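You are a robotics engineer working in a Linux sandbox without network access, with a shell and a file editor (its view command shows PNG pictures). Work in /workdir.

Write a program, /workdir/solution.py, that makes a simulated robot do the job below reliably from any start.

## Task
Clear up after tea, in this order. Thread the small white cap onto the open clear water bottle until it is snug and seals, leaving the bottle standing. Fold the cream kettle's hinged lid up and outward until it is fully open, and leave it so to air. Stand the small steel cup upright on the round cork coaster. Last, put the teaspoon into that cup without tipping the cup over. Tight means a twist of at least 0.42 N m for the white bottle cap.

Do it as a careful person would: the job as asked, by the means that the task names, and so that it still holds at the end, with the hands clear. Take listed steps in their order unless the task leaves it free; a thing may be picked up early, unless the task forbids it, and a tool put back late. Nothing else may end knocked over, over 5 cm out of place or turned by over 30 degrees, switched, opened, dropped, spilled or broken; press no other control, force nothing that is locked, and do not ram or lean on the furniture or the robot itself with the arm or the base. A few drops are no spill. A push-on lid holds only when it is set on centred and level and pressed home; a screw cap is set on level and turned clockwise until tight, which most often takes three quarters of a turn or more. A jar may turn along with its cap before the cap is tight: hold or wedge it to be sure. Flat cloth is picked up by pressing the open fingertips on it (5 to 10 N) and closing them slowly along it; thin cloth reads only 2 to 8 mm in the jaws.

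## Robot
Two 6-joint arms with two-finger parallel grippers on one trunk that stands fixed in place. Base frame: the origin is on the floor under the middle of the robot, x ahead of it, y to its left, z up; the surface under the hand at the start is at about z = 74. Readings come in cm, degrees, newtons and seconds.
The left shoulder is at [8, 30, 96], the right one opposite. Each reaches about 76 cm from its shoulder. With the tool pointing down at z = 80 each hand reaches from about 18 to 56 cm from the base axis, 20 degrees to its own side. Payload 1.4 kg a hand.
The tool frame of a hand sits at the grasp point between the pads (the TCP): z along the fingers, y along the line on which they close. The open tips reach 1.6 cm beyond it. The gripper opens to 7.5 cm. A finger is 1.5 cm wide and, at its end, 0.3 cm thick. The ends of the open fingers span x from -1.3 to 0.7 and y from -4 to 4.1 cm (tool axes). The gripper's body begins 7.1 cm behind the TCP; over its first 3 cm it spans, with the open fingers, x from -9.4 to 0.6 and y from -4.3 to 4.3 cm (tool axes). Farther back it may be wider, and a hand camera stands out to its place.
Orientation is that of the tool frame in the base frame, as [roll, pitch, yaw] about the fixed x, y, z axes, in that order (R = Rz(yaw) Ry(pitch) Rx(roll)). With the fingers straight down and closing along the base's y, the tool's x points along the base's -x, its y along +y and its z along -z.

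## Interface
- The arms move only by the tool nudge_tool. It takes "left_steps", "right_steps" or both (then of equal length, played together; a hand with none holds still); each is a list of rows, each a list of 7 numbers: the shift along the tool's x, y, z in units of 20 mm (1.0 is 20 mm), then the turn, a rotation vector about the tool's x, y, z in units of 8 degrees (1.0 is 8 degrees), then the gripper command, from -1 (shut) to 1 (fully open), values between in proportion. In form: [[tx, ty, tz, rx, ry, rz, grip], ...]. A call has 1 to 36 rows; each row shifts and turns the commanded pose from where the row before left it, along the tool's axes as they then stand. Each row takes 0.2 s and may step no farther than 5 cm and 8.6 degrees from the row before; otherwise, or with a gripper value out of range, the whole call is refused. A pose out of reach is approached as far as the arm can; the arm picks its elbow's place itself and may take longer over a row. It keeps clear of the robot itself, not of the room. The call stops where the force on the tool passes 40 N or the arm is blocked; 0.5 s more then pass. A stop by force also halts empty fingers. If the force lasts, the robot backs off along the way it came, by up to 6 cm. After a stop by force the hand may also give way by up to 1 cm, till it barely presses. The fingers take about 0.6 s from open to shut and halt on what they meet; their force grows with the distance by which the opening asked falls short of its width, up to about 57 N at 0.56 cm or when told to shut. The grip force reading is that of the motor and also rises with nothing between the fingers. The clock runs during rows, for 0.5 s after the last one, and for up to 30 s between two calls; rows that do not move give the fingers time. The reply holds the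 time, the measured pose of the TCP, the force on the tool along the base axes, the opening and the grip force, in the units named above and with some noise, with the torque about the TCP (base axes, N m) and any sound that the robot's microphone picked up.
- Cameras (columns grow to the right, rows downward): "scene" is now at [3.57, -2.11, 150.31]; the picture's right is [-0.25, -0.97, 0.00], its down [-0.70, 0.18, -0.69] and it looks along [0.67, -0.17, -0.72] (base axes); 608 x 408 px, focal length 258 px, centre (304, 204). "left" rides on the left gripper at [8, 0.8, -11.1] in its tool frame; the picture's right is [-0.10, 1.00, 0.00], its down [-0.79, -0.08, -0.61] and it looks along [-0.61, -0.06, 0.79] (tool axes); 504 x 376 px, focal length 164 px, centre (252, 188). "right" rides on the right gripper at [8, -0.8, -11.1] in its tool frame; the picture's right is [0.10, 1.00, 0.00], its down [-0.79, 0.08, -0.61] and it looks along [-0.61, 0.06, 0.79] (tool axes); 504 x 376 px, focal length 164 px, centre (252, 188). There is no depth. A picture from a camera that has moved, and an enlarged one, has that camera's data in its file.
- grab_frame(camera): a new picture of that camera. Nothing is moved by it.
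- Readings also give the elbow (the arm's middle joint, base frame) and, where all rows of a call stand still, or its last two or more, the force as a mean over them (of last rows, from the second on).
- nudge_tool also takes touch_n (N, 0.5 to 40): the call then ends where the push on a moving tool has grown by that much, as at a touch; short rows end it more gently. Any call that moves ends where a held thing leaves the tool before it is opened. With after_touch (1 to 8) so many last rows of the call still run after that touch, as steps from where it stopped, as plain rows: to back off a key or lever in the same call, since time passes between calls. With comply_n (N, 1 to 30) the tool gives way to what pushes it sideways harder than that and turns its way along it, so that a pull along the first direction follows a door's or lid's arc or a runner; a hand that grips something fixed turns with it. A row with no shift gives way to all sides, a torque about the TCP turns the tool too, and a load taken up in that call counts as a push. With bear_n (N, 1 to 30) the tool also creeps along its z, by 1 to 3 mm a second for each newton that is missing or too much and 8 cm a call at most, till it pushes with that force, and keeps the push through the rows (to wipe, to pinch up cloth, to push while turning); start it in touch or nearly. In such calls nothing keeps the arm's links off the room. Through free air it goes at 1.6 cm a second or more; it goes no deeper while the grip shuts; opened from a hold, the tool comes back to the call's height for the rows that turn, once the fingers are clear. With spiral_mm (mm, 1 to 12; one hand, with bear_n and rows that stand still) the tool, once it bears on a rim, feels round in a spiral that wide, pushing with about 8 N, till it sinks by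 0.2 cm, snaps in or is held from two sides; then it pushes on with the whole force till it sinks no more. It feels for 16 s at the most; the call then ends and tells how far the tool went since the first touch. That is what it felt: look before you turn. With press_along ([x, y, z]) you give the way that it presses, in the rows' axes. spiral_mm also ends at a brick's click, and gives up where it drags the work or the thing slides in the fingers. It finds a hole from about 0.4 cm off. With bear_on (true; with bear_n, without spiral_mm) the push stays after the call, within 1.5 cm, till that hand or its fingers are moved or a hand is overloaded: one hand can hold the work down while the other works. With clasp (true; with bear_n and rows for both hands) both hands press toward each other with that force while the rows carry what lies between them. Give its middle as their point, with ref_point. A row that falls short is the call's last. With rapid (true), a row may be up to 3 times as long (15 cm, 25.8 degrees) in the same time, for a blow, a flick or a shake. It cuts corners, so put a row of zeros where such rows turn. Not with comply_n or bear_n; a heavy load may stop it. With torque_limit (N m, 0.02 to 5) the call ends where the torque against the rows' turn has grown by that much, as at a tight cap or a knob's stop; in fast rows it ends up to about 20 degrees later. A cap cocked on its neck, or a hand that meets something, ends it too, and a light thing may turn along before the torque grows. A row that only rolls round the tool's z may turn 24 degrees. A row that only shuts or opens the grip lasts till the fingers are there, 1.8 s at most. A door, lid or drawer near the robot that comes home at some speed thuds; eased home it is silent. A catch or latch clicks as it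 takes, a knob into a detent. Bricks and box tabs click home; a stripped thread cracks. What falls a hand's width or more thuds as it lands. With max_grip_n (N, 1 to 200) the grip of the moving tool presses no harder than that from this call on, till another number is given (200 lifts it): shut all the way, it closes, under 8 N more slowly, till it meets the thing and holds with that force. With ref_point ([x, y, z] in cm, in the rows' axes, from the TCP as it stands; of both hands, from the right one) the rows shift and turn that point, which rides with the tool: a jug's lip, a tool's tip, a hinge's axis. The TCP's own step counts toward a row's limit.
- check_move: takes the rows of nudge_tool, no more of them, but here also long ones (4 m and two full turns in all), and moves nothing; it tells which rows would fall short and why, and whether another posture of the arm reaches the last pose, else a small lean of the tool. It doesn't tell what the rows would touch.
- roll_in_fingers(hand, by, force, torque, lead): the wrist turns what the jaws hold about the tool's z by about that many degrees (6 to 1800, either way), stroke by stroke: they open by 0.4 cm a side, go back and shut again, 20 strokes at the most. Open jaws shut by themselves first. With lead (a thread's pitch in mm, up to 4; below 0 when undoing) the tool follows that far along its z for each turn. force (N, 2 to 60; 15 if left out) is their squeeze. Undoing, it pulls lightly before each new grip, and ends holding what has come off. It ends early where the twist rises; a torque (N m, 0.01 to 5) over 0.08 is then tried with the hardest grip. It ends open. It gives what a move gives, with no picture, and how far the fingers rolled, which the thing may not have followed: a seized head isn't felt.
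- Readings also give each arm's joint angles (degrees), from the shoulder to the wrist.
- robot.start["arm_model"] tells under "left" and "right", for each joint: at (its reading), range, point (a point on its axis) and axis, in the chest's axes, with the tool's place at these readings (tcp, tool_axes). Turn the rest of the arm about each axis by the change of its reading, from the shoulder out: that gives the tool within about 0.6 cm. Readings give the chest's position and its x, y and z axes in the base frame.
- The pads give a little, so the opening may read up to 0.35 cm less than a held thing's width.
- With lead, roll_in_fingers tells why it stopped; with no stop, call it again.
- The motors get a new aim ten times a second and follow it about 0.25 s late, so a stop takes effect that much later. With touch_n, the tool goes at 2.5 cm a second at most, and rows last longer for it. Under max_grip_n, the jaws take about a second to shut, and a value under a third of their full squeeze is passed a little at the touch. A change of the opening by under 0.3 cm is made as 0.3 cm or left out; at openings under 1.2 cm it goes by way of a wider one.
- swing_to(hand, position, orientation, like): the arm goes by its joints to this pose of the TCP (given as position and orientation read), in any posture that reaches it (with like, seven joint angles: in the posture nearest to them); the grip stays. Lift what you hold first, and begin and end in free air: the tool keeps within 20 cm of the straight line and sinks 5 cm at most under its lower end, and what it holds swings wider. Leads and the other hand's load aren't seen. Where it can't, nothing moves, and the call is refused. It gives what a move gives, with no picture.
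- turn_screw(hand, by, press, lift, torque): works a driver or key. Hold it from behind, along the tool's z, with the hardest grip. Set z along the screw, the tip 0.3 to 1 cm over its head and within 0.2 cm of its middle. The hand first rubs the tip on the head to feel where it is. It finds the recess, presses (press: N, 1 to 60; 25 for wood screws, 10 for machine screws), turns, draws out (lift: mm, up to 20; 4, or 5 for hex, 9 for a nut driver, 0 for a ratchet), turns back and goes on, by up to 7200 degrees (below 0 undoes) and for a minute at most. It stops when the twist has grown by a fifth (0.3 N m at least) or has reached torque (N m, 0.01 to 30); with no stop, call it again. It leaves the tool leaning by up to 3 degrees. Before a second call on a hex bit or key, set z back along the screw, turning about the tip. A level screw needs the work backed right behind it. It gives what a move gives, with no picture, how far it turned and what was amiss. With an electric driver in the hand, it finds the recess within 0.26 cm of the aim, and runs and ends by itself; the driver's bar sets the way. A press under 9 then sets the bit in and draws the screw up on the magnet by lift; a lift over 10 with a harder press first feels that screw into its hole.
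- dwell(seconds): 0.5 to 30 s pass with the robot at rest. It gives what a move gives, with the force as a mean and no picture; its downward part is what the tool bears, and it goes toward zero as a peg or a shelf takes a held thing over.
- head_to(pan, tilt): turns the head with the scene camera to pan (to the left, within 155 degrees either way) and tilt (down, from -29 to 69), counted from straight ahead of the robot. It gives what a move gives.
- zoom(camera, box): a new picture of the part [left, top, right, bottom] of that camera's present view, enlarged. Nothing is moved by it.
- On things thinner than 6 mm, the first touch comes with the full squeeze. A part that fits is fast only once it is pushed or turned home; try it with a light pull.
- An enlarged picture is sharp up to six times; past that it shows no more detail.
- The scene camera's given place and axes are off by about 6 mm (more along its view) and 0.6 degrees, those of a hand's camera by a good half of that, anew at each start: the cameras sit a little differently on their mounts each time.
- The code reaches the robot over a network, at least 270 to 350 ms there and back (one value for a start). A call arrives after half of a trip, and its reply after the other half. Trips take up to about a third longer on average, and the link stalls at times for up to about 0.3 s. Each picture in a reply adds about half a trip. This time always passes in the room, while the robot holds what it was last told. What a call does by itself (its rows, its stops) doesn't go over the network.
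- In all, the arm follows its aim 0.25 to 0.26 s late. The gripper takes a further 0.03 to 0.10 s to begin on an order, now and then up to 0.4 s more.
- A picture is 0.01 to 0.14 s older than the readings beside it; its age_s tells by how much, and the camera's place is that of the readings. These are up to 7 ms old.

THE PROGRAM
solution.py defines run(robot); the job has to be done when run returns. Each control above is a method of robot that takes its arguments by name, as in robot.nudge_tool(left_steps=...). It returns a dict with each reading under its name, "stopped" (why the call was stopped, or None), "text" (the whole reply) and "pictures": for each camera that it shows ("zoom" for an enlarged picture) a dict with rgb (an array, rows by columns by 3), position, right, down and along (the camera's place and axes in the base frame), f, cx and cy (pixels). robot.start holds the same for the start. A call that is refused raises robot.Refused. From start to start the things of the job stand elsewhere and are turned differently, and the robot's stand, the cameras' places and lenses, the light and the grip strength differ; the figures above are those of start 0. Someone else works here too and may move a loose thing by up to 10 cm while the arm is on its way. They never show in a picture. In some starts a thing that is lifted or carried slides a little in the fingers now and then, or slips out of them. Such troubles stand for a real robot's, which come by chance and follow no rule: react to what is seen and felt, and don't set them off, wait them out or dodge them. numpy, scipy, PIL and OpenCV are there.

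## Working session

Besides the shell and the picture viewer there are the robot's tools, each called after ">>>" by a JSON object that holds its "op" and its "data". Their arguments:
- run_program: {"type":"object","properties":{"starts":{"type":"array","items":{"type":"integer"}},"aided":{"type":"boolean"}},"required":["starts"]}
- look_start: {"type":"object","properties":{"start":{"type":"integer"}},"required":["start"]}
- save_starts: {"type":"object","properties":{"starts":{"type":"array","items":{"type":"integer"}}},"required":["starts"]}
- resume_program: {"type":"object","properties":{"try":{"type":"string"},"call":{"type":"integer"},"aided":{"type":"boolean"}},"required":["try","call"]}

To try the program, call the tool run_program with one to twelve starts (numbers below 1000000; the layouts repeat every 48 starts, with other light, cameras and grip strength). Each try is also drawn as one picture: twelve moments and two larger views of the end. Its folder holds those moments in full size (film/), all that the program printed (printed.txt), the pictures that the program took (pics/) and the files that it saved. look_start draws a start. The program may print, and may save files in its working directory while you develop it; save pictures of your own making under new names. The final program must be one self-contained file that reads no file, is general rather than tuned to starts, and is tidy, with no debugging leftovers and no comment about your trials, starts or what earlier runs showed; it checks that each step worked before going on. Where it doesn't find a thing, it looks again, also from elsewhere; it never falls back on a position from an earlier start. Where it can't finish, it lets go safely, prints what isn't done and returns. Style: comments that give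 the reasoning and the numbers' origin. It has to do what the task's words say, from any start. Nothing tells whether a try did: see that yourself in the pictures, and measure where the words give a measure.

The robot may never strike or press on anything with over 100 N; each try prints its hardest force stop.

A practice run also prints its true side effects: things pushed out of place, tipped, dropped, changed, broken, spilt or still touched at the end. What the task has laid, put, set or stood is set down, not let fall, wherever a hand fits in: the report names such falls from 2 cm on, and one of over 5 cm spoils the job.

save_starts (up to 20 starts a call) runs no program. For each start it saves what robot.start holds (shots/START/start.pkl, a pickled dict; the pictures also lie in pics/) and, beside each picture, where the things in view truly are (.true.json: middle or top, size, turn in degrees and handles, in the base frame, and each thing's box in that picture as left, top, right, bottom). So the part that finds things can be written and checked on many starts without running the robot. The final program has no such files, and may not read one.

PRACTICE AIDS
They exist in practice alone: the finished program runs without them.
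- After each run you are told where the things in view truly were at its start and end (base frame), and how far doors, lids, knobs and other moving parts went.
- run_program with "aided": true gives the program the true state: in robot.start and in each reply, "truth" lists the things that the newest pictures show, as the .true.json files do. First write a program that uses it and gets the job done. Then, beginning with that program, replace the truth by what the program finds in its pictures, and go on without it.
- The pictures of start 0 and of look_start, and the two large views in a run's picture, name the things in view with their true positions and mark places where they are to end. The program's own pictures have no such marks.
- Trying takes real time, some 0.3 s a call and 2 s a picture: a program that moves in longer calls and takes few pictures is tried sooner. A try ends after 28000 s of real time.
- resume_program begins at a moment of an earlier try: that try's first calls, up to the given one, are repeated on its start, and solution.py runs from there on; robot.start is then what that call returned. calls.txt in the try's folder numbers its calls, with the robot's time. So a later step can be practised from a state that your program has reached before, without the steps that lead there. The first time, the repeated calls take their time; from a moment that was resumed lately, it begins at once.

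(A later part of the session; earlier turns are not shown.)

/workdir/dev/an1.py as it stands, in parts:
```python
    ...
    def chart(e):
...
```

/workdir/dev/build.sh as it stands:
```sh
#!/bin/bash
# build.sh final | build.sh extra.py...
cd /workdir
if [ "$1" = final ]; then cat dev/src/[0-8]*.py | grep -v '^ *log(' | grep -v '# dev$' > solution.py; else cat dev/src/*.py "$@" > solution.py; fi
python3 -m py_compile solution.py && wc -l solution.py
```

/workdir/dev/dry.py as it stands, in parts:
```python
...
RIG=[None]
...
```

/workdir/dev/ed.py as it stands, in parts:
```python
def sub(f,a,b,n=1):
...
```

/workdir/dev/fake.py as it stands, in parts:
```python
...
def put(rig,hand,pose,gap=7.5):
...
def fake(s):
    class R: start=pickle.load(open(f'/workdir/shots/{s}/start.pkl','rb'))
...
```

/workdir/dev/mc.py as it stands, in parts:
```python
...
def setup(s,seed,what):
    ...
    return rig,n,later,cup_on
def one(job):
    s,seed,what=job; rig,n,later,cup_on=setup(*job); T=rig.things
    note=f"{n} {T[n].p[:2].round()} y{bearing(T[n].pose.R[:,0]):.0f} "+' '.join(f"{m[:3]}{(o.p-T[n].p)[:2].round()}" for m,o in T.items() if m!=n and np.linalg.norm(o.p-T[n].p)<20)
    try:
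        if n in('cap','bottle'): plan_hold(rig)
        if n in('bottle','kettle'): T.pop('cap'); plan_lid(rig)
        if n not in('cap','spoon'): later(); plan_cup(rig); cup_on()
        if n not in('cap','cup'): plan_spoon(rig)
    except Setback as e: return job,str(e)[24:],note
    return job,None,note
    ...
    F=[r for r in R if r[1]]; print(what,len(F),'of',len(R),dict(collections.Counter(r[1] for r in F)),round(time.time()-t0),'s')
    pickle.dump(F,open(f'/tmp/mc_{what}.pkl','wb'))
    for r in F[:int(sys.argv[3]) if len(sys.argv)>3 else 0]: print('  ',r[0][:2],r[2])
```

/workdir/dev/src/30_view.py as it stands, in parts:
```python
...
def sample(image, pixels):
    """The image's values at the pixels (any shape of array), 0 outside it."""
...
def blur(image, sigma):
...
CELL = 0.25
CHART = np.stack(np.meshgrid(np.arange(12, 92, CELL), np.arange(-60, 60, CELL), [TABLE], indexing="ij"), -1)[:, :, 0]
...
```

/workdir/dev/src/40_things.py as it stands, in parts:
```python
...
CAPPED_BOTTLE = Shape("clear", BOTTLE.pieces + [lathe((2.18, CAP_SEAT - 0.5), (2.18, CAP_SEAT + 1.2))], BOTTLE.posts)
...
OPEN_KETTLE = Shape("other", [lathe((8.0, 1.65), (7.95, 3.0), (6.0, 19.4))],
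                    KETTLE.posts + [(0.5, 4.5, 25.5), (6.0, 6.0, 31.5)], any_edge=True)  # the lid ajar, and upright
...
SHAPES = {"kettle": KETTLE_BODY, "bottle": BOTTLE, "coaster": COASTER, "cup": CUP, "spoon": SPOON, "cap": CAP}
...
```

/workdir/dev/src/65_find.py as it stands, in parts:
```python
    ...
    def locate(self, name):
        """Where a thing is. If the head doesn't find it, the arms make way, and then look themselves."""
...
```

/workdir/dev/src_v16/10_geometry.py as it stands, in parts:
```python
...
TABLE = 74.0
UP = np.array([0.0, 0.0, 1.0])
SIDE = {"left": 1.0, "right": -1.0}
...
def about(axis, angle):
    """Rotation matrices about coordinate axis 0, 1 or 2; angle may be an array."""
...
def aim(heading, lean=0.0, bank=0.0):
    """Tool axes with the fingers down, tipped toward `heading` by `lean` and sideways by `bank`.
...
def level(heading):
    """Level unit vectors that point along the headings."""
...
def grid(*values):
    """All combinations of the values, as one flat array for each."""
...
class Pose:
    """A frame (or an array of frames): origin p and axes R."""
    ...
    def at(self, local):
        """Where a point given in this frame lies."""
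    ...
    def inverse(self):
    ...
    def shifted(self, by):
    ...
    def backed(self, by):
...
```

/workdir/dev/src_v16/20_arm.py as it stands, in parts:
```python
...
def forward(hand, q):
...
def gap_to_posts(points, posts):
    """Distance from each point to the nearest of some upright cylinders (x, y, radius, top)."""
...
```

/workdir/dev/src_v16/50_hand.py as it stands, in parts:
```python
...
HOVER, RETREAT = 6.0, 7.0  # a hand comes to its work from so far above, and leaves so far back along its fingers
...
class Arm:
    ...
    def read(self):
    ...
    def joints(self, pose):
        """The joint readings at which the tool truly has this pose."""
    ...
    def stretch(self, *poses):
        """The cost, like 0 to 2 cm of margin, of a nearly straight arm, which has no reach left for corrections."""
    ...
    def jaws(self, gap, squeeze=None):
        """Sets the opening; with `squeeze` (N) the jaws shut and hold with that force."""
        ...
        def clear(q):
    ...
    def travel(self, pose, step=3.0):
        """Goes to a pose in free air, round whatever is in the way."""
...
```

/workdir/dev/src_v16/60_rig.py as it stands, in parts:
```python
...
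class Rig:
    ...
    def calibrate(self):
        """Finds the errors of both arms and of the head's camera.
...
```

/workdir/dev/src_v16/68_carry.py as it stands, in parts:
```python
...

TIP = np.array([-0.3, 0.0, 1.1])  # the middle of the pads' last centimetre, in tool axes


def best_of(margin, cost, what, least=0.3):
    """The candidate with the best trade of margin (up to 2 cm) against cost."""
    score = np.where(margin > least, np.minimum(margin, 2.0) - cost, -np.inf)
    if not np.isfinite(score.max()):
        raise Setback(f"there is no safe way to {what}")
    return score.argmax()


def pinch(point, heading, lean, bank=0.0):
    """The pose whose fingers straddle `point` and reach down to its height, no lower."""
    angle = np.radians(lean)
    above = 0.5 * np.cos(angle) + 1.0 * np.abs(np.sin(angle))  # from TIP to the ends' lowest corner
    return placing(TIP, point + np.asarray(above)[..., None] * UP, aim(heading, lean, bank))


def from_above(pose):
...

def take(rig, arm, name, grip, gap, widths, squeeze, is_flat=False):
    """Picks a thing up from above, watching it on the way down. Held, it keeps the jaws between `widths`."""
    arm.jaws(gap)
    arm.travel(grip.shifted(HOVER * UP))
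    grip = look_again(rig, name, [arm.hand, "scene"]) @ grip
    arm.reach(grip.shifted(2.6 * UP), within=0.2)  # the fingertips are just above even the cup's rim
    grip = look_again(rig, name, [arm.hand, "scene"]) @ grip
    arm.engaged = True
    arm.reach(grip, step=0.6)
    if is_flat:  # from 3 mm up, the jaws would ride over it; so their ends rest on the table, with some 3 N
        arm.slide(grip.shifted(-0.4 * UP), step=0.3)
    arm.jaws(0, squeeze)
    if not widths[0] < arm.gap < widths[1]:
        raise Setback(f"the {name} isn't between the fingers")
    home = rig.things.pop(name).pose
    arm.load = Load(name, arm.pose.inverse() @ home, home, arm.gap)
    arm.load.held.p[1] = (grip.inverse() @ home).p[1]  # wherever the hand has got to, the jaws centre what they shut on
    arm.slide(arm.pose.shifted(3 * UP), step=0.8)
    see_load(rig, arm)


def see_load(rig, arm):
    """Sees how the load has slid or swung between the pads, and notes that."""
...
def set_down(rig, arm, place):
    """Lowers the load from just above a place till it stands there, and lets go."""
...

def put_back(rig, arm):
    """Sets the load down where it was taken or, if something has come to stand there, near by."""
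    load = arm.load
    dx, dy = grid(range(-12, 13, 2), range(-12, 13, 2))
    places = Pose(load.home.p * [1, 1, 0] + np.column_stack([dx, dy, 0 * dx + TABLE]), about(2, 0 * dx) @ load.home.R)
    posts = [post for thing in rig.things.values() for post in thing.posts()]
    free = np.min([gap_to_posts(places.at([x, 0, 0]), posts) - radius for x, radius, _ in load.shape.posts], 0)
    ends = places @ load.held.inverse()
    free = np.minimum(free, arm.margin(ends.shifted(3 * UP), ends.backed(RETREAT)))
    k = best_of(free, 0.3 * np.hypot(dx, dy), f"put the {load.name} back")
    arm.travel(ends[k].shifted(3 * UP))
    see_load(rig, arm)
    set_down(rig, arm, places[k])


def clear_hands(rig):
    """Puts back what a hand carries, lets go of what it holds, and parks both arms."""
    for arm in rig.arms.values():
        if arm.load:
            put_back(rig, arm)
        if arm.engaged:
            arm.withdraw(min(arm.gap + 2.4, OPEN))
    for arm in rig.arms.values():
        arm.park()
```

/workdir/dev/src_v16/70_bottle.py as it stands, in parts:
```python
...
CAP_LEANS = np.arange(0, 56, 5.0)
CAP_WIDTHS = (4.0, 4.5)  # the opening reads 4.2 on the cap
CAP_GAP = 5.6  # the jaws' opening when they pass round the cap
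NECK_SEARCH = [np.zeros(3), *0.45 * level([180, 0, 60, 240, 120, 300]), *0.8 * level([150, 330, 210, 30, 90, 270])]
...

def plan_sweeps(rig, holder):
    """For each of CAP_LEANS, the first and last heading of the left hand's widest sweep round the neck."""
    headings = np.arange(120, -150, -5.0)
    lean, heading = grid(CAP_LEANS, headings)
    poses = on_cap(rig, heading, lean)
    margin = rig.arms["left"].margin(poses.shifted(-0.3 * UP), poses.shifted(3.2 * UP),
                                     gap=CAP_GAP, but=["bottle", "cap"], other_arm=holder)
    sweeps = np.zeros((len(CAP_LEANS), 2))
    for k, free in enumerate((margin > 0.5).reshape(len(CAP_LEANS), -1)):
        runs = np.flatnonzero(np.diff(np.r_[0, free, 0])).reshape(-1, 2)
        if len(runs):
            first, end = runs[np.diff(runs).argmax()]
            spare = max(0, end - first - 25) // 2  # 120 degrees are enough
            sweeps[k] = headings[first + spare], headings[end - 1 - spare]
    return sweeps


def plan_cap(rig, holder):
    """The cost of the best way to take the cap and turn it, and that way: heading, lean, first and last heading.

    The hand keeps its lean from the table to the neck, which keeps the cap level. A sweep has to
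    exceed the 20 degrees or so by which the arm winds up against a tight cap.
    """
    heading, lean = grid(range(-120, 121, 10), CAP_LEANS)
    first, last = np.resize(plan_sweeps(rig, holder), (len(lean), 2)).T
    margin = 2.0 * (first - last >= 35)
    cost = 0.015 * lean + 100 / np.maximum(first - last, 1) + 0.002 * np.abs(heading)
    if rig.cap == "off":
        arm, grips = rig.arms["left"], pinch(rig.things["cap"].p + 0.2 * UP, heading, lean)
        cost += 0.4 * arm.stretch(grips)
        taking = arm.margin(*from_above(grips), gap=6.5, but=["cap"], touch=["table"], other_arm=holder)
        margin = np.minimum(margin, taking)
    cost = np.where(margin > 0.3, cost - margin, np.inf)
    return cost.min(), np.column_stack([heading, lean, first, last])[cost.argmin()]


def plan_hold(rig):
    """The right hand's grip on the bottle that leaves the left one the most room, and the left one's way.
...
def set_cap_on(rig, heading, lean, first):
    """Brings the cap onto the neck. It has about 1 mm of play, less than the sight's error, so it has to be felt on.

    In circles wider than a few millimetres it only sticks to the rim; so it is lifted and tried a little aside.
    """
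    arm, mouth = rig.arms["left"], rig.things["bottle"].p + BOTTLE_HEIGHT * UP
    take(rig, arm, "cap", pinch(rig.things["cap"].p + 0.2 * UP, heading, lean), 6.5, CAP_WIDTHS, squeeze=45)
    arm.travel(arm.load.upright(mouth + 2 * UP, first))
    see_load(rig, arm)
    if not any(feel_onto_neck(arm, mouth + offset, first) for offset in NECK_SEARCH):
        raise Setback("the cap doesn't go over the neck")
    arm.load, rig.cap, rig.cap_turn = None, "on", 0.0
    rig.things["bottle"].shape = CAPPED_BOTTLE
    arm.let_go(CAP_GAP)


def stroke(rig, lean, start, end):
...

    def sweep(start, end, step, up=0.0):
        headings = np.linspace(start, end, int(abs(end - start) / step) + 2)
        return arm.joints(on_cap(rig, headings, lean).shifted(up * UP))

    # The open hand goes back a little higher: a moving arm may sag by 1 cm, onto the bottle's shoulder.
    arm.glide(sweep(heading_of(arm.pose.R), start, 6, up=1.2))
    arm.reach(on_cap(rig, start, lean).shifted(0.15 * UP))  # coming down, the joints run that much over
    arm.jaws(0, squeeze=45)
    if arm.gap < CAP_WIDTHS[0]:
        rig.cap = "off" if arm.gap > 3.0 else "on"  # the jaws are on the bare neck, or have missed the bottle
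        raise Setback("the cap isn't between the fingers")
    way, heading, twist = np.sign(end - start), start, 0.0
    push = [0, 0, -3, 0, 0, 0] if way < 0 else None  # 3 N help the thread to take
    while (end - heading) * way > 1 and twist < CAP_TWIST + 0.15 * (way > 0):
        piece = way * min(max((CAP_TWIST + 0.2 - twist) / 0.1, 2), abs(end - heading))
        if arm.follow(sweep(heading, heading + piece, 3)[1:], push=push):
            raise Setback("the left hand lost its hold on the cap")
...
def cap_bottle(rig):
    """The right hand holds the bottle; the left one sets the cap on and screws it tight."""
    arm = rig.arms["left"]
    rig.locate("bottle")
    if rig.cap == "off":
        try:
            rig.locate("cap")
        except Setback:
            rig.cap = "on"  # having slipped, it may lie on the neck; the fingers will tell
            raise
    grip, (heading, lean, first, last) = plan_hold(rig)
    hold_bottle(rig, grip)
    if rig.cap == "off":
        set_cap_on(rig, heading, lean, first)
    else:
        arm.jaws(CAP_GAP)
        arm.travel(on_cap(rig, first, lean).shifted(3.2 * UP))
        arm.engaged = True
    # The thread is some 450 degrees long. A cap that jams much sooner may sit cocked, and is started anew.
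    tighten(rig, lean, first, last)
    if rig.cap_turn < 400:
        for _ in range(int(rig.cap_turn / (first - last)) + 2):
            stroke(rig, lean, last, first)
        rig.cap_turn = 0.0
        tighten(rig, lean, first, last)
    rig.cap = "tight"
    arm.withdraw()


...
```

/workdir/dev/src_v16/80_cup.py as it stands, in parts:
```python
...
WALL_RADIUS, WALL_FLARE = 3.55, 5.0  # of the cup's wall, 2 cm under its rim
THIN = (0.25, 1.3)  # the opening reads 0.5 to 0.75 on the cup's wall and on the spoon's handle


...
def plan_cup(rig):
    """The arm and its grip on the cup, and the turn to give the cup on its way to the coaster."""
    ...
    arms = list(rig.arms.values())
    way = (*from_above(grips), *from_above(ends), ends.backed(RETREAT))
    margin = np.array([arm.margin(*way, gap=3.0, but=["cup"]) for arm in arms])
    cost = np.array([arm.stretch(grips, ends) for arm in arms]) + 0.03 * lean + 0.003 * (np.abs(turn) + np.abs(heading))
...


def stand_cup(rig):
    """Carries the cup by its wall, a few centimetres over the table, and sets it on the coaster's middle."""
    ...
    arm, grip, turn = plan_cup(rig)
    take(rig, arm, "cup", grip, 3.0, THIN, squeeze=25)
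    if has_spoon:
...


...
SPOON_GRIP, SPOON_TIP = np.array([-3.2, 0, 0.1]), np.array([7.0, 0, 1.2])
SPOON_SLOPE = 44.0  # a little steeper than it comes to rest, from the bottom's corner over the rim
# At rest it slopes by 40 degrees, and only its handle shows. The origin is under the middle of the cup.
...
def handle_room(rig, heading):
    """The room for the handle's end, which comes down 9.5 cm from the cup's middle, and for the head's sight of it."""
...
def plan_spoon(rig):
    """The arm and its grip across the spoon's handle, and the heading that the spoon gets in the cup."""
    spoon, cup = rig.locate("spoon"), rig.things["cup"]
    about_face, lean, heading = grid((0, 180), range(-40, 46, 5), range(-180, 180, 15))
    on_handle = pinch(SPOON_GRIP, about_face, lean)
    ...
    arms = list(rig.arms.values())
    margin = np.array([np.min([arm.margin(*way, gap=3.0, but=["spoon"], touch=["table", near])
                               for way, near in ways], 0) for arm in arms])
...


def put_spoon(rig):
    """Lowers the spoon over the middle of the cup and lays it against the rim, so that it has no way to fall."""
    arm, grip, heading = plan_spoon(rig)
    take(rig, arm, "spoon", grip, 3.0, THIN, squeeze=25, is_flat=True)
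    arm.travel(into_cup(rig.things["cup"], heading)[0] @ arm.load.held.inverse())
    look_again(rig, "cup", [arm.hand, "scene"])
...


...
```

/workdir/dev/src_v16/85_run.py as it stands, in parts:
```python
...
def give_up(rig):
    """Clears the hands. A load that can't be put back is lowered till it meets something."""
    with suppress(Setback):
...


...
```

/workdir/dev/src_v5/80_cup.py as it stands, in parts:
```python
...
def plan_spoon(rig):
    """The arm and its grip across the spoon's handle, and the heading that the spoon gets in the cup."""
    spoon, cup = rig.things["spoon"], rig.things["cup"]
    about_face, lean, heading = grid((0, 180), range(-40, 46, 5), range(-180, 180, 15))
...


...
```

```bash
cd /workdir && python3 - <<'EOF'
exec(open('/workdir/dev/ed.py').read())
s=open('dev/src/68_carry.py').read()
a=s.index('def put_back'); b=s.index('def clear_hands')
s=s[:a]+'''def room_round(rig, name, places):
    """The gap between a thing at some places and the nearest other thing."""
    posts = [post for other, thing in rig.things.items() if other != name for post in thing.posts()]
    return np.min([gap_to_posts(places.at([x, 0, 0]), posts) - radius for x, radius, _ in SHAPES[name].posts], 0)


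def put_back(rig, arm):
    """Sets the load down near where it was taken, with room round it for the next grip."""
    load = arm.load
    dx, dy = grid(range(-14, 15, 2), range(-14, 15, 2))
    places = Pose(load.home.p * [1, 1, 0] + np.column_stack([dx, dy, 0 * dx + TABLE]), about(2, 0 * dx) @ load.home.R)
    ends, room = places @ load.held.inverse(), room_round(rig, load.name, places)
    margin = np.minimum(room, arm.margin(ends.shifted(3 * UP), ends.backed(RETREAT)))
    # The share of charted wood round a place; its weight keeps the load some 6 cm from clutter and the table's edge.
    bare = sample(blur(rig.chart[1], 4 / CELL), (places.p - CHART[0, 0])[:, 1::-1] / CELL)
    cost = 0.3 * np.hypot(dx, dy) + arm.stretch(ends) - np.minimum(room, ROOMY) - 20 * bare
    k = best_of(margin, cost, f"put the {load.name} back")
    log("put back", load.name, dx[k], dy[k], room[k], bare[k], margin[k])
    arm.travel(ends[k].shifted(3 * UP))
    see_load(rig, arm)
    set_down(rig, arm, places[k])


def bring_out(rig, name, grips, gap):
    """If a thing is hemmed in, takes it by the safest of some grips that wouldn't do for its job, and lays it clear."""
    if room_round(rig, name, rig.things[name].pose) < ROOMY - 2:
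        arms = list(rig.arms.values())
        margin = [arm.margin(*from_above(grips), gap=gap, but=[name], touch=["table", "coaster"]) for arm in arms]
        cost = [arm.stretch(grips) + 3 * grips.R[:, 2, 2] for arm in arms]  # upright fingers are liked best
        arm, k = best_arm(arms, margin, cost, f"get at the {name}")
        take(rig, arm, name, grips[k], gap)
        put_back(rig, arm)


'''+s[b:]
open('dev/src/68_carry.py','w').write(s)
sub('68_carry.py','''in tool axes
''','''in tool axes
ROOMY = 8.0  # with so much room round it, a thing can be taken from any side
# The opening reads 4.2 on the cap, and 0.5 to 0.75 on the cup's wall and the spoon's handle.
WIDTHS = {"cap": (4.0, 4.5), "cup": (0.25, 1.3), "spoon": (0.25, 1.3)}
SQUEEZE = {"cap": 45, "cup": 25, "spoon": 25}  # N; the cap's has to bear its twist
''')
sub('68_carry.py','''def pinch(''','''def best_arm(arms, margins, costs, what):
    """The best arm and candidate, from the margins and costs of each arm."""
    which, k = divmod(best_of(np.array(margins), np.array(costs), what), len(margins[0]))
    log(what, "plan", arms[which].hand, margins[which][k])
    return arms[which], k


def pinch(''')
sub('68_carry.py','''def take(rig, arm, name, grip, gap, widths, squeeze, is_flat=False):
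    """Picks a thing up from above, watching it on the way down. Held, it keeps the jaws between `widths`."""''','''def take(rig, arm, name, grip, gap):
    """Picks a thing up from above, with the jaws open by `gap`, watching it on the way down."""''')
sub('68_carry.py','''    if is_flat:  # from''','''    if name == "spoon":  # from''')
sub('68_carry.py','''    arm.jaws(0, squeeze)
    if not widths[0] < arm.gap < widths[1]:''','''    arm.jaws(0, SQUEEZE[name])
    if not WIDTHS[name][0] < arm.gap < WIDTHS[name][1]:''')
sub('70_bottle.py','''CAP_WIDTHS = (4.0, 4.5)  # the opening reads 4.2 on the cap
''','')
sub('70_bottle.py','''def plan_sweeps(''','''def on_loose_cap(rig, heading, lean):
    """The grip on the cap while that lies on the table."""
    return pinch(rig.things["cap"].p + 0.2 * UP, heading, lean)


def plan_sweeps(''')
sub('70_bottle.py','''rig.arms["left"], pinch(rig.things["cap"].p + 0.2 * UP, heading, lean)''','''rig.arms["left"], on_loose_cap(rig, heading, lean)''')
sub('70_bottle.py','''pinch(rig.things["cap"].p + 0.2 * UP, heading, lean), 6.5, CAP_WIDTHS, squeeze=45)''','''on_loose_cap(rig, heading, lean), 6.5)''')
sub('70_bottle.py','''    arm.jaws(0, squeeze=45)
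    if arm.gap < CAP_WIDTHS[0]:''','''    arm.jaws(0, SQUEEZE["cap"])
    if arm.gap < WIDTHS["cap"][0]:''')
sub('70_bottle.py','''    grip, (heading, lean, first, last) = plan_hold(rig)
''','''    try:
        grip, (heading, lean, first, last) = plan_hold(rig)
    except Setback:
        if rig.cap == "off":
            bring_out(rig, "cap", on_loose_cap(rig, *grid(range(-180, 180, 5), range(-30, 56, 5))), CAP_GAP)
        raise
''')
sub('80_cup.py','''THIN = (0.25, 1.3)  # the opening reads 0.5 to 0.75 on the cup's wall and on the spoon's handle
''','''NARROW = 3.0  # the jaws' opening when they come down round the cup's wall or the spoon's handle
''')
s=open('dev/src/80_cup.py').read()
a=s.index('    margin = np.array([arm.margin(*way, gap=3.0, but=["cup"])'); b=s.index('def stand_cup')
s=s[:a]+'''    margin = [arm.margin(*way, gap=NARROW, but=["cup"]) for arm in arms]
    cost = [arm.stretch(grips, ends) + 0.03 * lean + 0.003 * (np.abs(turn) + np.abs(heading)) for arm in arms]
    arm, k = best_arm(arms, margin, cost, "take the cup to the coaster")
    log("cup plan", arm.hand, heading[k], lean[k], side[k], turn[k])
    return arm, grips[k], turn[k]


'''+s[b:]
a=s.index('    margin = np.array([np.min([arm.margin(*way, gap=3.0, but=["spoon"]'); b=s.index('def put_spoon')
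s=s[:a]+'''    margin = [np.min([arm.margin(*way, gap=NARROW, but=["spoon"], touch=["table", near]) for way, near in ways]
                     + [handle_room(rig, heading)], 0) for arm in arms]
    cost = [arm.stretch(grips, ends) + 0.003 * np.abs(arm.joints(grips) - arm.joints(ends)).max(-1)
            + 0.03 * np.abs(lean) for arm in arms]
    arm, k = best_arm(arms, margin, cost, "take the spoon to the cup")
    log("spoon plan", arm.hand, about_face[k], lean[k], heading[k])
    return arm, grips[k], heading[k]


'''+s[b:]
open('dev/src/80_cup.py','w').write(s)
sub('80_cup.py','''take(rig, arm, "cup", grip, 3.0, THIN, squeeze=25)''','''take(rig, arm, "cup", grip, NARROW)''')
sub('80_cup.py','''rig.locate("spoon"), rig.things["cup"]''','''rig.things["spoon"], rig.things["cup"]''')
sub('80_cup.py','''    arm, grip, heading = plan_spoon(rig)
    take(rig, arm, "spoon", grip, 3.0, THIN, squeeze=25, is_flat=True)
''','''    spoon = rig.locate("spoon")
    try:
        arm, grip, heading = plan_spoon(rig)
    except Setback:
        along, about_face, lean = grid((-2.3, 0, 2.2, 4.4), (0, 180), SPOON_LEANS)  # from the handle's end to its neck
        bring_out(rig, "spoon", spoon.pose @ pinch(SPOON_GRIP + along[:, None] * level(0), about_face, lean), NARROW)
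        raise
    take(rig, arm, "spoon", grip, NARROW)
''')
sub('80_cup.py','''grid((0, 180), range(-40, 46, 5), range''','''grid((0, 180), SPOON_LEANS, range''')
sub('80_cup.py','''SPOON_SLOPE = 44.0''','''SPOON_LEANS = range(-40, 46, 5)
SPOON_SLOPE = 44.0''')
EOF
cat dev/src/[0-8]*.py | grep -v '^ *log(' | awk 'length>120'
cat > dev/mc2.py <<'EOF'
"""dry-runs the cases that mc.py found infeasible, with bring_out"""
__name__='x'
exec(open('/workdir/dev/mc.py').read().replace('def one(','def one_mc('))
exec(open('/workdir/dev/dry.py').read())
def log(*a):
    if a[0]=='put back' or str(a[0]).startswith('get at'): OUT.append(' '.join(f'{x:.1f}' if isinstance(x,(float,np.floating)) else str(x) for x in a[2:]))
OUT=[]
for what in sys.argv[1].split(','):
  for job,_,note in pickle.load(open(f'/tmp/mc_{what}.pkl','rb')):
    rig,n,later,cup_on=setup(*job); RIG[0]=rig; OUT.clear()
    for h,a in rig.arms.items(): put(rig,h,forward(h,a.joints(Pose([27,38*SIDE[h],97],aim(15*SIDE[h])))))
    r0=fake(job[0]); rig.chart=(None,np.float32((CHART[...,0]>24)&(gap_to_posts(CHART,[p for t in r0.things.values() for p in t.posts()])>0)))
    if n=='coaster': later(); cup_on(); n='spoon'
    for k in range(3):
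        try: {'spoon':put_spoon,'cap':cap_bottle}[n](rig); OUT.append('OK'); break
        except Setback as e: OUT.append(str(e).replace('there is no safe way to ','')[:8]); rig.things[n].fit=rig.things[n].shown=1; clear_hands(rig)
    print(what,job[0],' | '.join(OUT))
EOF
OMP_NUM_THREADS=1 python3 dev/mc2.py fall,spoon,coaster,cap
```

```text
Traceback (most recent call last):
  File "/workdir/dev/mc2.py", line 15, in <module>
    try: {'spoon':put_spoon,'cap':cap_bottle}[n](rig); OUT.append('OK'); break
         ~~~~~~~~~~~~~~~~~~~~~~~~~~~~~~~~~~~~~~~^^^^^
  File "src", line 1814, in put_spoon
  File "src", line 889, in travel
  File "src", line 775, in glide
  File "<string>", line 24, in _follow
  File "<string>", line 14, in where
AttributeError: 'NoneType' object has no attribute 'f_code'
```

```bash
cd /workdir && sed -i 's/^OUT=\[\]$/OUT=[]; where=lambda:""/' dev/mc2.py && OMP_NUM_THREADS=1 python3 dev/mc2.py fall,spoon,coaster,cap
```

```text
fall 0 right 0.8 | -4.0 -8.0 8.8 1.0 1.3 | take the | OK
fall 4 left 1.5 | -8.0 2.0 7.1 0.9 1.3 | take the | OK
fall 5 right 2.0 | -2.0 -14.0 6.7 0.9 1.3 | take the | OK
fall 6 right 2.3 | -8.0 10.0 8.8 1.0 1.3 | take the | OK
fall 6 right 1.9 | -8.0 4.0 8.2 1.0 1.3 | take the | OK
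fall 20 right 1.9 | -4.0 12.0 7.9 1.0 1.3 | take the | OK
fall 22 right 1.1 | 2.0 -8.0 9.2 1.0 1.3 | take the | OK
fall 22 right 1.6 | -6.0 -8.0 9.0 1.0 1.3 | take the | OK
fall 24 right 0.7 | 0.0 -8.0 8.1 1.0 1.3 | take the | OK
fall 28 get at t | get at t | get at t
fall 29 left 1.7 | 12.0 12.0 7.9 0.9 1.3 | take the | OK
fall 32 right 2.2 | 2.0 -6.0 8.2 1.0 1.3 | take the | OK
fall 39 left 2.1 | 0.0 14.0 7.4 1.0 1.3 | take the | OK
fall 45 left 2.0 | -8.0 -4.0 9.1 1.0 1.3 | take the | OK
fall 46 left 1.1 | 0.0 4.0 5.9 1.0 1.3 | take the | OK
spoon 29 left 0.9 | 12.0 2.0 5.6 1.0 1.3 | take the | left 1.8 | 2.0 2.0 7.1 1.0 1.3 | take the | OK
spoon 29 right 1.0 | -2.0 -14.0 1.5 1.0 1.3 | take the | OK
coaster 43 left 2.4 | -4.0 4.0 6.6 0.8 1.3 | take the | OK
cap 6 left 1.1 | -2.0 10.0 7.8 1.0 1.6 | hold the | OK
cap 6 get at t | get at t | get at t
cap 7 left 0.6 | -12.0 -8.0 9.1 1.0 1.7 | hold the | OK
cap 7 left 0.4 | 0.0 14.0 8.0 1.0 1.7 | hold the | OK
cap 15 left 1.3 | -6.0 12.0 8.7 1.0 1.6 | hold the | OK
cap 15 get at t | get at t | get at t
cap 19 left 0.4 | -4.0 12.0 7.9 1.0 1.6 | hold the | OK
cap 30 get at t | get at t | get at t
cap 38 left 2.1 | 10.0 0.0 8.7 1.0 1.7 | hold the | OK
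cap 46 left 0.6 | 2.0 12.0 8.2 1.0 1.6 | hold the | OK
```

```bash
cd /workdir && cp -r dev/src dev/src_v17
cat > dev/x60.py <<'EOF'
# resume after step 2: the cap is tight
_gb = get_bearings
def get_bearings(rig):
    rig.calibrate()
    for name in ("kettle", "bottle", "coaster", "cup", "spoon"):
        with suppress(Setback): rig.locate(name)
    rig.cap = "tight"; rig.things["bottle"].shape = CAPPED_BOTTLE; rig.things["kettle"].shape = OPEN_KETTLE
STEPS = STEPS[3:]
EOF
dev/build.sh dev/x60.py; (OMP_NUM_THREADS=1 OPENBLAS_NUM_THREADS=1 nice python3 dev/mc.py bottle,kettle,cupfall,capfall 2 6 > /tmp/mc2.txt 2>&1 &) ; tail -1 runs/081_start603/calls.txt
```

```text
1969 solution.py
467 631.4 s zoom
```

>>> {"op": "resume_program", "data": {"try": "081_start603", "call": 400, "aided": true}}

```text
start 603: the program crashed; ended at 585 s after 0 calls; force stops 0; side effects: none; picture: runs/082_start603/film.png
truly, at the start (base frame, cm): water bottle middle [46.3, 15.3, 82.9], turned 125.0 degrees; kettle lid middle [65.0, -9.9, 93.9], turned to -0.0 degrees (shut 0.0, open 82.0); steel cup middle [49.9, -34.0, 76.6], turned -61.0 degrees; coaster middle [46.1, -14.0, 74.3], turned -179.0 degrees; teaspoon middle [30.4, 2.1, 74.7], turned 96.0 degrees; white bottle cap middle [54.7, 16.0, 74.8], turned -180.0 degrees; kettle switch middle [70.2, -19.7, 76.2], turned to -0.0 degrees (shut 0.0, open 14.0); kettle middle [67.8, -10.0, 83.8], turned 0.0 degrees; battery middle [60.5, -56.0, 74.5], turned 90.0 degrees; wipe pack lid middle [74.5, 36.5, 79.0], turned to -0.0 degrees (shut 0.0, open 150.0); battery middle [63.0, -56.0, 74.5], turned -100.0 degrees; wet wipe pack middle [74.5, 36.5, 76.6], turned 112.0 degrees; used battery box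 middle [58.0, -65.5, 76.2], turned -180.0 degrees; drying cloth middle [77.9, -42.2, 74.1], its own corners [[88.5, -26.3, 74.2], [62.9, -31.3, 74.5], [67.7, -57.2, 74.1], [93.2, -52.1, 74.3]], 100% lying open
truly, at the end (base frame, cm): water bottle middle [46.7, 15.4, 82.9], turned 129.0 degrees; kettle lid middle [70.0, -10.0, 99.6], turned to 81.8 degrees (shut 0.0, open 82.0); steel cup middle [45.7, -14.5, 77.2], turned -62.0 degrees; coaster middle [46.1, -14.0, 74.3], turned -179.0 degrees; teaspoon middle [49.6, -6.6, 74.7], turned 142.0 degrees; white bottle cap middle [46.7, 15.4, 91.3], turned 91.0 degrees; battery middle [60.5, -56.0, 74.5], turned 90.0 degrees
truly, parts that move: kettle lid turns from 0 (shut) to 82 (open) degrees: -0 at the start, -0 to 82 on the way, 81.8 at the end; kettle switch turns from 0 (shut) to 14 (open) degrees: -0 at the start, -0 to -0 on the way, 0 at the end; wipe pack lid turns from 0 (shut) to 150 (open) degrees: -0 at the start, -0 to -0 on the way, -0 at the end
Traceback (most recent call last):
  File "solution.py", line 1960, in run
    try: _run(robot)
         ~~~~^^^^^^^
  File "solution.py", line 1884, in run
    rig = Rig(robot)
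  File "solution.py", line 1920, in _dinit
    _init(self, robot)
    ~~~~~^^^^^^^^^^^^^
  File "solution.py", line 929, in __init__
    self.arms = {hand: Arm(self, hand) for hand in SIDE}
                       ~~~^^^^^^^^^^^^
  File "solution.py", line 636, in __init__
    self.mount = self.read.inverse() @ View(rig.readings["pictures"][hand]).given
                                            ~~~~~~~~~~~~~~~~~~~~~~~~^^^^^^
KeyError: 'left'

During handling of the above exception, another exception occurred:

Traceback (most recent call last):
  File "solution.py", line 1961, in run
    finally: dump()
             ~~~~^^
  File "solution.py", line 1955, in dump
    _pk.dump(dict(rec=_REC, errors={h: a.errors for h, a in rig.arms.items()}, head=rig.head_error, chart=rig.chart and [np.float16(c) for c in rig.chart]), open('rec.pkl', 'wb'))
                                                            ^^^^^^^^
AttributeError: 'Rig' object has no attribute 'arms'
```

```bash
cd /workdir && cat >> dev/x60.py <<'EOF'
_run2 = run
def run(robot):
    pics = {c: robot.grab_frame(camera=c)["pictures"][c] for c in SIDE}
    s = dict(robot.dwell(seconds=0.5)); s["pictures"] = pics; robot.start = s
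    _run2(robot)
EOF
dev/build.sh dev/x60.py
```

```text
1974 solution.py
```

>>> {"op": "resume_program", "data": {"try": "081_start603", "call": 400, "aided": true}}

```text
start 603: the program ran to its end; ended at 780 s after 134 calls; force stops 0; side effects: none; picture: runs/083_start603/film.png
truly, at the start (base frame, cm): water bottle middle [46.3, 15.3, 82.9], turned 125.0 degrees; kettle lid middle [65.0, -9.9, 93.9], turned to -0.0 degrees (shut 0.0, open 82.0); steel cup middle [49.9, -34.0, 76.6], turned -61.0 degrees; coaster middle [46.1, -14.0, 74.3], turned -179.0 degrees; teaspoon middle [30.4, 2.1, 74.7], turned 96.0 degrees; white bottle cap middle [54.7, 16.0, 74.8], turned -180.0 degrees; kettle switch middle [70.2, -19.7, 76.2], turned to -0.0 degrees (shut 0.0, open 14.0); kettle middle [67.8, -10.0, 83.8], turned 0.0 degrees; battery middle [60.5, -56.0, 74.5], turned 90.0 degrees; wipe pack lid middle [74.5, 36.5, 79.0], turned to -0.0 degrees (shut 0.0, open 150.0); battery middle [63.0, -56.0, 74.5], turned -100.0 degrees; wet wipe pack middle [74.5, 36.5, 76.6], turned 112.0 degrees; used battery box middle [58.0, -65.5, 76.2], turned -180.0 degrees; drying cloth middle [77.9, -42.2, 74.1], its own corners [[88.5, -26.3, 74.2], [62.9, -31.3, 74.5], [67.7, -57.2, 74.1], [93.2, -52.1, 74.3]], 100% lying open
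truly, at the end (base frame, cm): water bottle middle [46.7, 15.4, 82.9], turned 129.0 degrees; kettle lid middle [70.0, -10.0, 99.6], turned to 81.8 degrees (shut 0.0, open 82.0); steel cup middle [45.7, -14.5, 77.2], turned -62.0 degrees; coaster middle [46.1, -14.0, 74.3], turned -179.0 degrees; teaspoon middle [47.7, -16.6, 79.4], turned 136.0 degrees; white bottle cap middle [46.7, 15.4, 91.3], turned 91.0 degrees; battery middle [60.5, -56.0, 74.5], turned 90.0 degrees
truly, parts that move: kettle lid turns from 0 (shut) to 82 (open) degrees: -0 at the start, -0 to 81.8 on the way, 81.8 at the end; kettle switch turns from 0 (shut) to 14 (open) degrees: -0 at the start, -0 to -0 on the way, 0 at the end; wipe pack lid turns from 0 (shut) to 150 (open) degrees: -0 at the start, -0 to -0 on the way, -0 at the end
Setback: the spoon slipped out of the fingers.
All is done.
```

```bash
cd /workdir && grep -v '^  ' runs/083_start603/log.txt | grep -i 'spoon\|SETB\|put back\|kettle turn' | cut -c1-190; cat /tmp/mc2.txt
```

```text
kettle turn -2.26 0.12 0.5 far 0.44
found spoon left [49.28 -6.7  74.  ] 0.82 1.0 teaspoon:[49.6, -6.6, 74.7] y142.0 t18
spot spoon scene [49.37 -6.62 74.  ] 0.64 1.0 teaspoon:[49.6, -6.6, 74.7] y142.0 t18
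STEP put the spoon into the cup
get at the spoon plan right 2.55
again spoon right [49.37 -6.62 74.  ] [49.3  -6.64 74.  ] 0.85 1.0 teaspoon:[49.6, -6.6, 74.7] y142.0 t18
again spoon right [49.3  -6.64 74.  ] [49.3  -6.66 74.  ] 0.88 0.94 teaspoon:[49.6, -6.6, 74.7] y142.0 t18
in hand spoon 0.5 [np.float64(1.0), np.float64(1.0)] 0.45 [ 0.02  0.   -0.    0.    0.57 -0.  ] [49.38 -6.73 76.71] teaspoon:[49.6, -6.5, 77.3] y141.0 t2
put back spoon -12.0 10.0 8.06 0.99 1.3
SETBACK the spoon slipped out of the fingers
spot spoon scene [41.    1.53 74.  ] 0.0 0.0 teaspoon:[46.3, -2.8, 74.7] y136.0 t0
spot spoon scene [39.44  2.01 74.  ] 0.1 1.0 teaspoon:[46.3, -2.8, 74.7] y136.0 t0
found spoon scene [46.04 -2.77 74.  ] 0.9 1.0 teaspoon:[46.3, -2.8, 74.7] y136.0 t0
STEP put the spoon into the cup
take the spoon to the cup plan right 2.15
spoon plan right 180.0 25.0 135.0
again spoon right [46.04 -2.77 74.  ] [45.97 -2.67 74.  ] 0.9 0.9 teaspoon:[46.3, -2.8, 74.7] y136.0 t0
again spoon right [45.97 -2.67 74.  ] [46.02 -2.75 74.  ] 0.92 1.0 teaspoon:[46.3, -2.8, 74.7] y136.0 t0
in hand spoon 0.66 [np.float64(0.96), np.float64(0.91)] 0.69 [-0.27  0.03  0.32 -0.   -1.36 -0.  ] [46.21 -3.16 76.48] teaspoon:[46.2, -2.9, 77.2] y137.0 t1
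in hand spoon 0.66 [np.float64(0.89), np.float64(0.79)] 0.7 [0.04 0.03 0.08 0.   0.93 0.  ] [ 49.42 -18.38  85.41] teaspoon:[48.9, -17.7, 86.1] y136.0 t42
spot spoon scene [ 45.43 -14.61  74.6 ] 1.0 0.91 teaspoon:[47.7, -16.6, 79.4] y136.0 t40
handle 134.35 0.95 1.0 teaspoon:[47.7, -16.6, 79.4] y136.0 t40
bottle 12 of 96 {'hold the bottle and cap it': 12} 172 s
   (6, 0) bottle [55. 18.] y48 cap[7. 3.]
   (8, 0) bottle [64. 15.] y-94 ket[ -3. -16.] cap[-13.  10.]
   (12, 0) bottle [69. 14.] y-105 ket[ -1. -14.] coa[-17. -10.] cap[-11.  12.]
   (12, 1) bottle [68. 15.] y-105 ket[ -1. -15.] cap[-11.  11.]
   (14, 1) bottle [48. 23.] y55 coa[ -0. -18.] cap[ 7. -2.]
   (15, 0) bottle [53. 13.] y-43 cap[7. 3.]
kettle 11 of 96 {'hold the kettle down': 4, 'push the lid up': 5, 'take the knob': 2} 85 s
   (6, 0) kettle [76. -2.] y0 
   (7, 1) kettle [75.  0.] y0 
   (13, 0) kettle [78. -1.] y0 
   (13, 1) kettle [78. -9.] y0 
   (18, 1) kettle [ 78. -15.] y0 
   (24, 0) kettle [74.  0.] y0 
cupfall 0 of 96 {} 78 s
capfall 9 of 96 {'hold the bottle and cap it': 9} 114 s
   (4, 1) cap [45. 26.] y-79 bot[-6. -2.]
   (9, 0) cap [38.  9.] y179 bot[4. 6.] coa[  5. -17.] spo[-8. -5.]
   (10, 1) cap [69. 14.] y8 ket[ -3. -19.] bot[-9. -3.]
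   (16, 0) cap [49. 24.] y-12 bot[-6. -1.]
   (23, 0) cap [53. 10.] y127 bot[ 6. -2.]
   (34, 1) cap [46. 13.] y-65 bot[1. 9.] spo[ -8. -17.]
```

```bash
cd /workdir && ls dev dev/src && wc -l dev/src/* && cat dev/build.sh
```

```text
dev:
007_start0.pkl
007_start2.pkl
an1.py
an2.py
an3.py
ba.py
base.py
bench.py
build.sh
calls.sh
col.py
dry.py
e1.py
e10.py
e2.py
e3.py
e30.py
e4.py
e5.py
e6.py
e7.py
e8.py
e9.py
ed.py
f_bottle.png
f_cap.png
f_coaster.png
f_cup.png
f_kettle.png
f_spoon.png
fake.py
final_v10.py
final_v13.py
final_v14.py
final_v15.py
final_v16.py
fits.py
k1.py
lib.py
lint.py
m0.png
m1.png
mc.py
mc2.py
mkset.py
mont.py
pick.py
reg.py
set.pkl
sh.py
src
src_v10
src_v11
src_v12
src_v13
src_v14
src_v15
src_v16
src_v17
src_v5
src_v6
src_v7
src_v8
src_v9
sum.sh
t1.py
t10.py
t11.py
t12.py
t13.py
t14.py
t15.py
t16.py
t17.py
t18.py
t2.py
t3.py
t30.py
t31.py
t32.py
t33.py
t34.py
t35.py
t36.py
t37.py
t4.py
t40.py
t41.py
t42.py
t43.py
t44.py
t45.py
t46.py
t47.py
t48.py
t49.py
t5.py
t50.py
t6.py
t60.py
t61.py
t62.py
t63.py
t64.py
t65.py
t66.py
t67.py
t68.py
t69.py
t7.py
t70.py
t71.py
t72.py
t8.py
t9.py
tab.py
v.png
x40.py
x41.py
x42.py
x43.py
x44.py
x50.py
x51.py
x52.py
x53.py
x54.py
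x55.py
x56.py
x57.py
x58.py
x59.py
x60.py

dev/src:
00_head.py
10_geometry.py
20_arm.py
30_view.py
40_things.py
50_hand.py
60_rig.py
65_find.py
68_carry.py
70_bottle.py
75_kettle.py
80_cup.py
85_run.py
90_debug.py
   14 dev/src/00_head.py
  132 dev/src/10_geometry.py
   98 dev/src/20_arm.py
  154 dev/src/30_view.py
  197 dev/src/40_things.py
  321 dev/src/50_hand.py
  118 dev/src/60_rig.py
  101 dev/src/65_find.py
  148 dev/src/68_carry.py
  236 dev/src/70_bottle.py
  184 dev/src/75_kettle.py
  140 dev/src/80_cup.py
   66 dev/src/85_run.py
   52 dev/src/90_debug.py
 1961 total
#!/bin/bash
# build.sh final | build.sh extra.py...
cd /workdir
if [ "$1" = final ]; then cat dev/src/[0-8]*.py | grep -v '^ *log(' | grep -v '# dev$' > solution.py; else cat dev/src/*.py "$@" > solution.py; fi
python3 -m py_compile solution.py && wc -l solution.py
```

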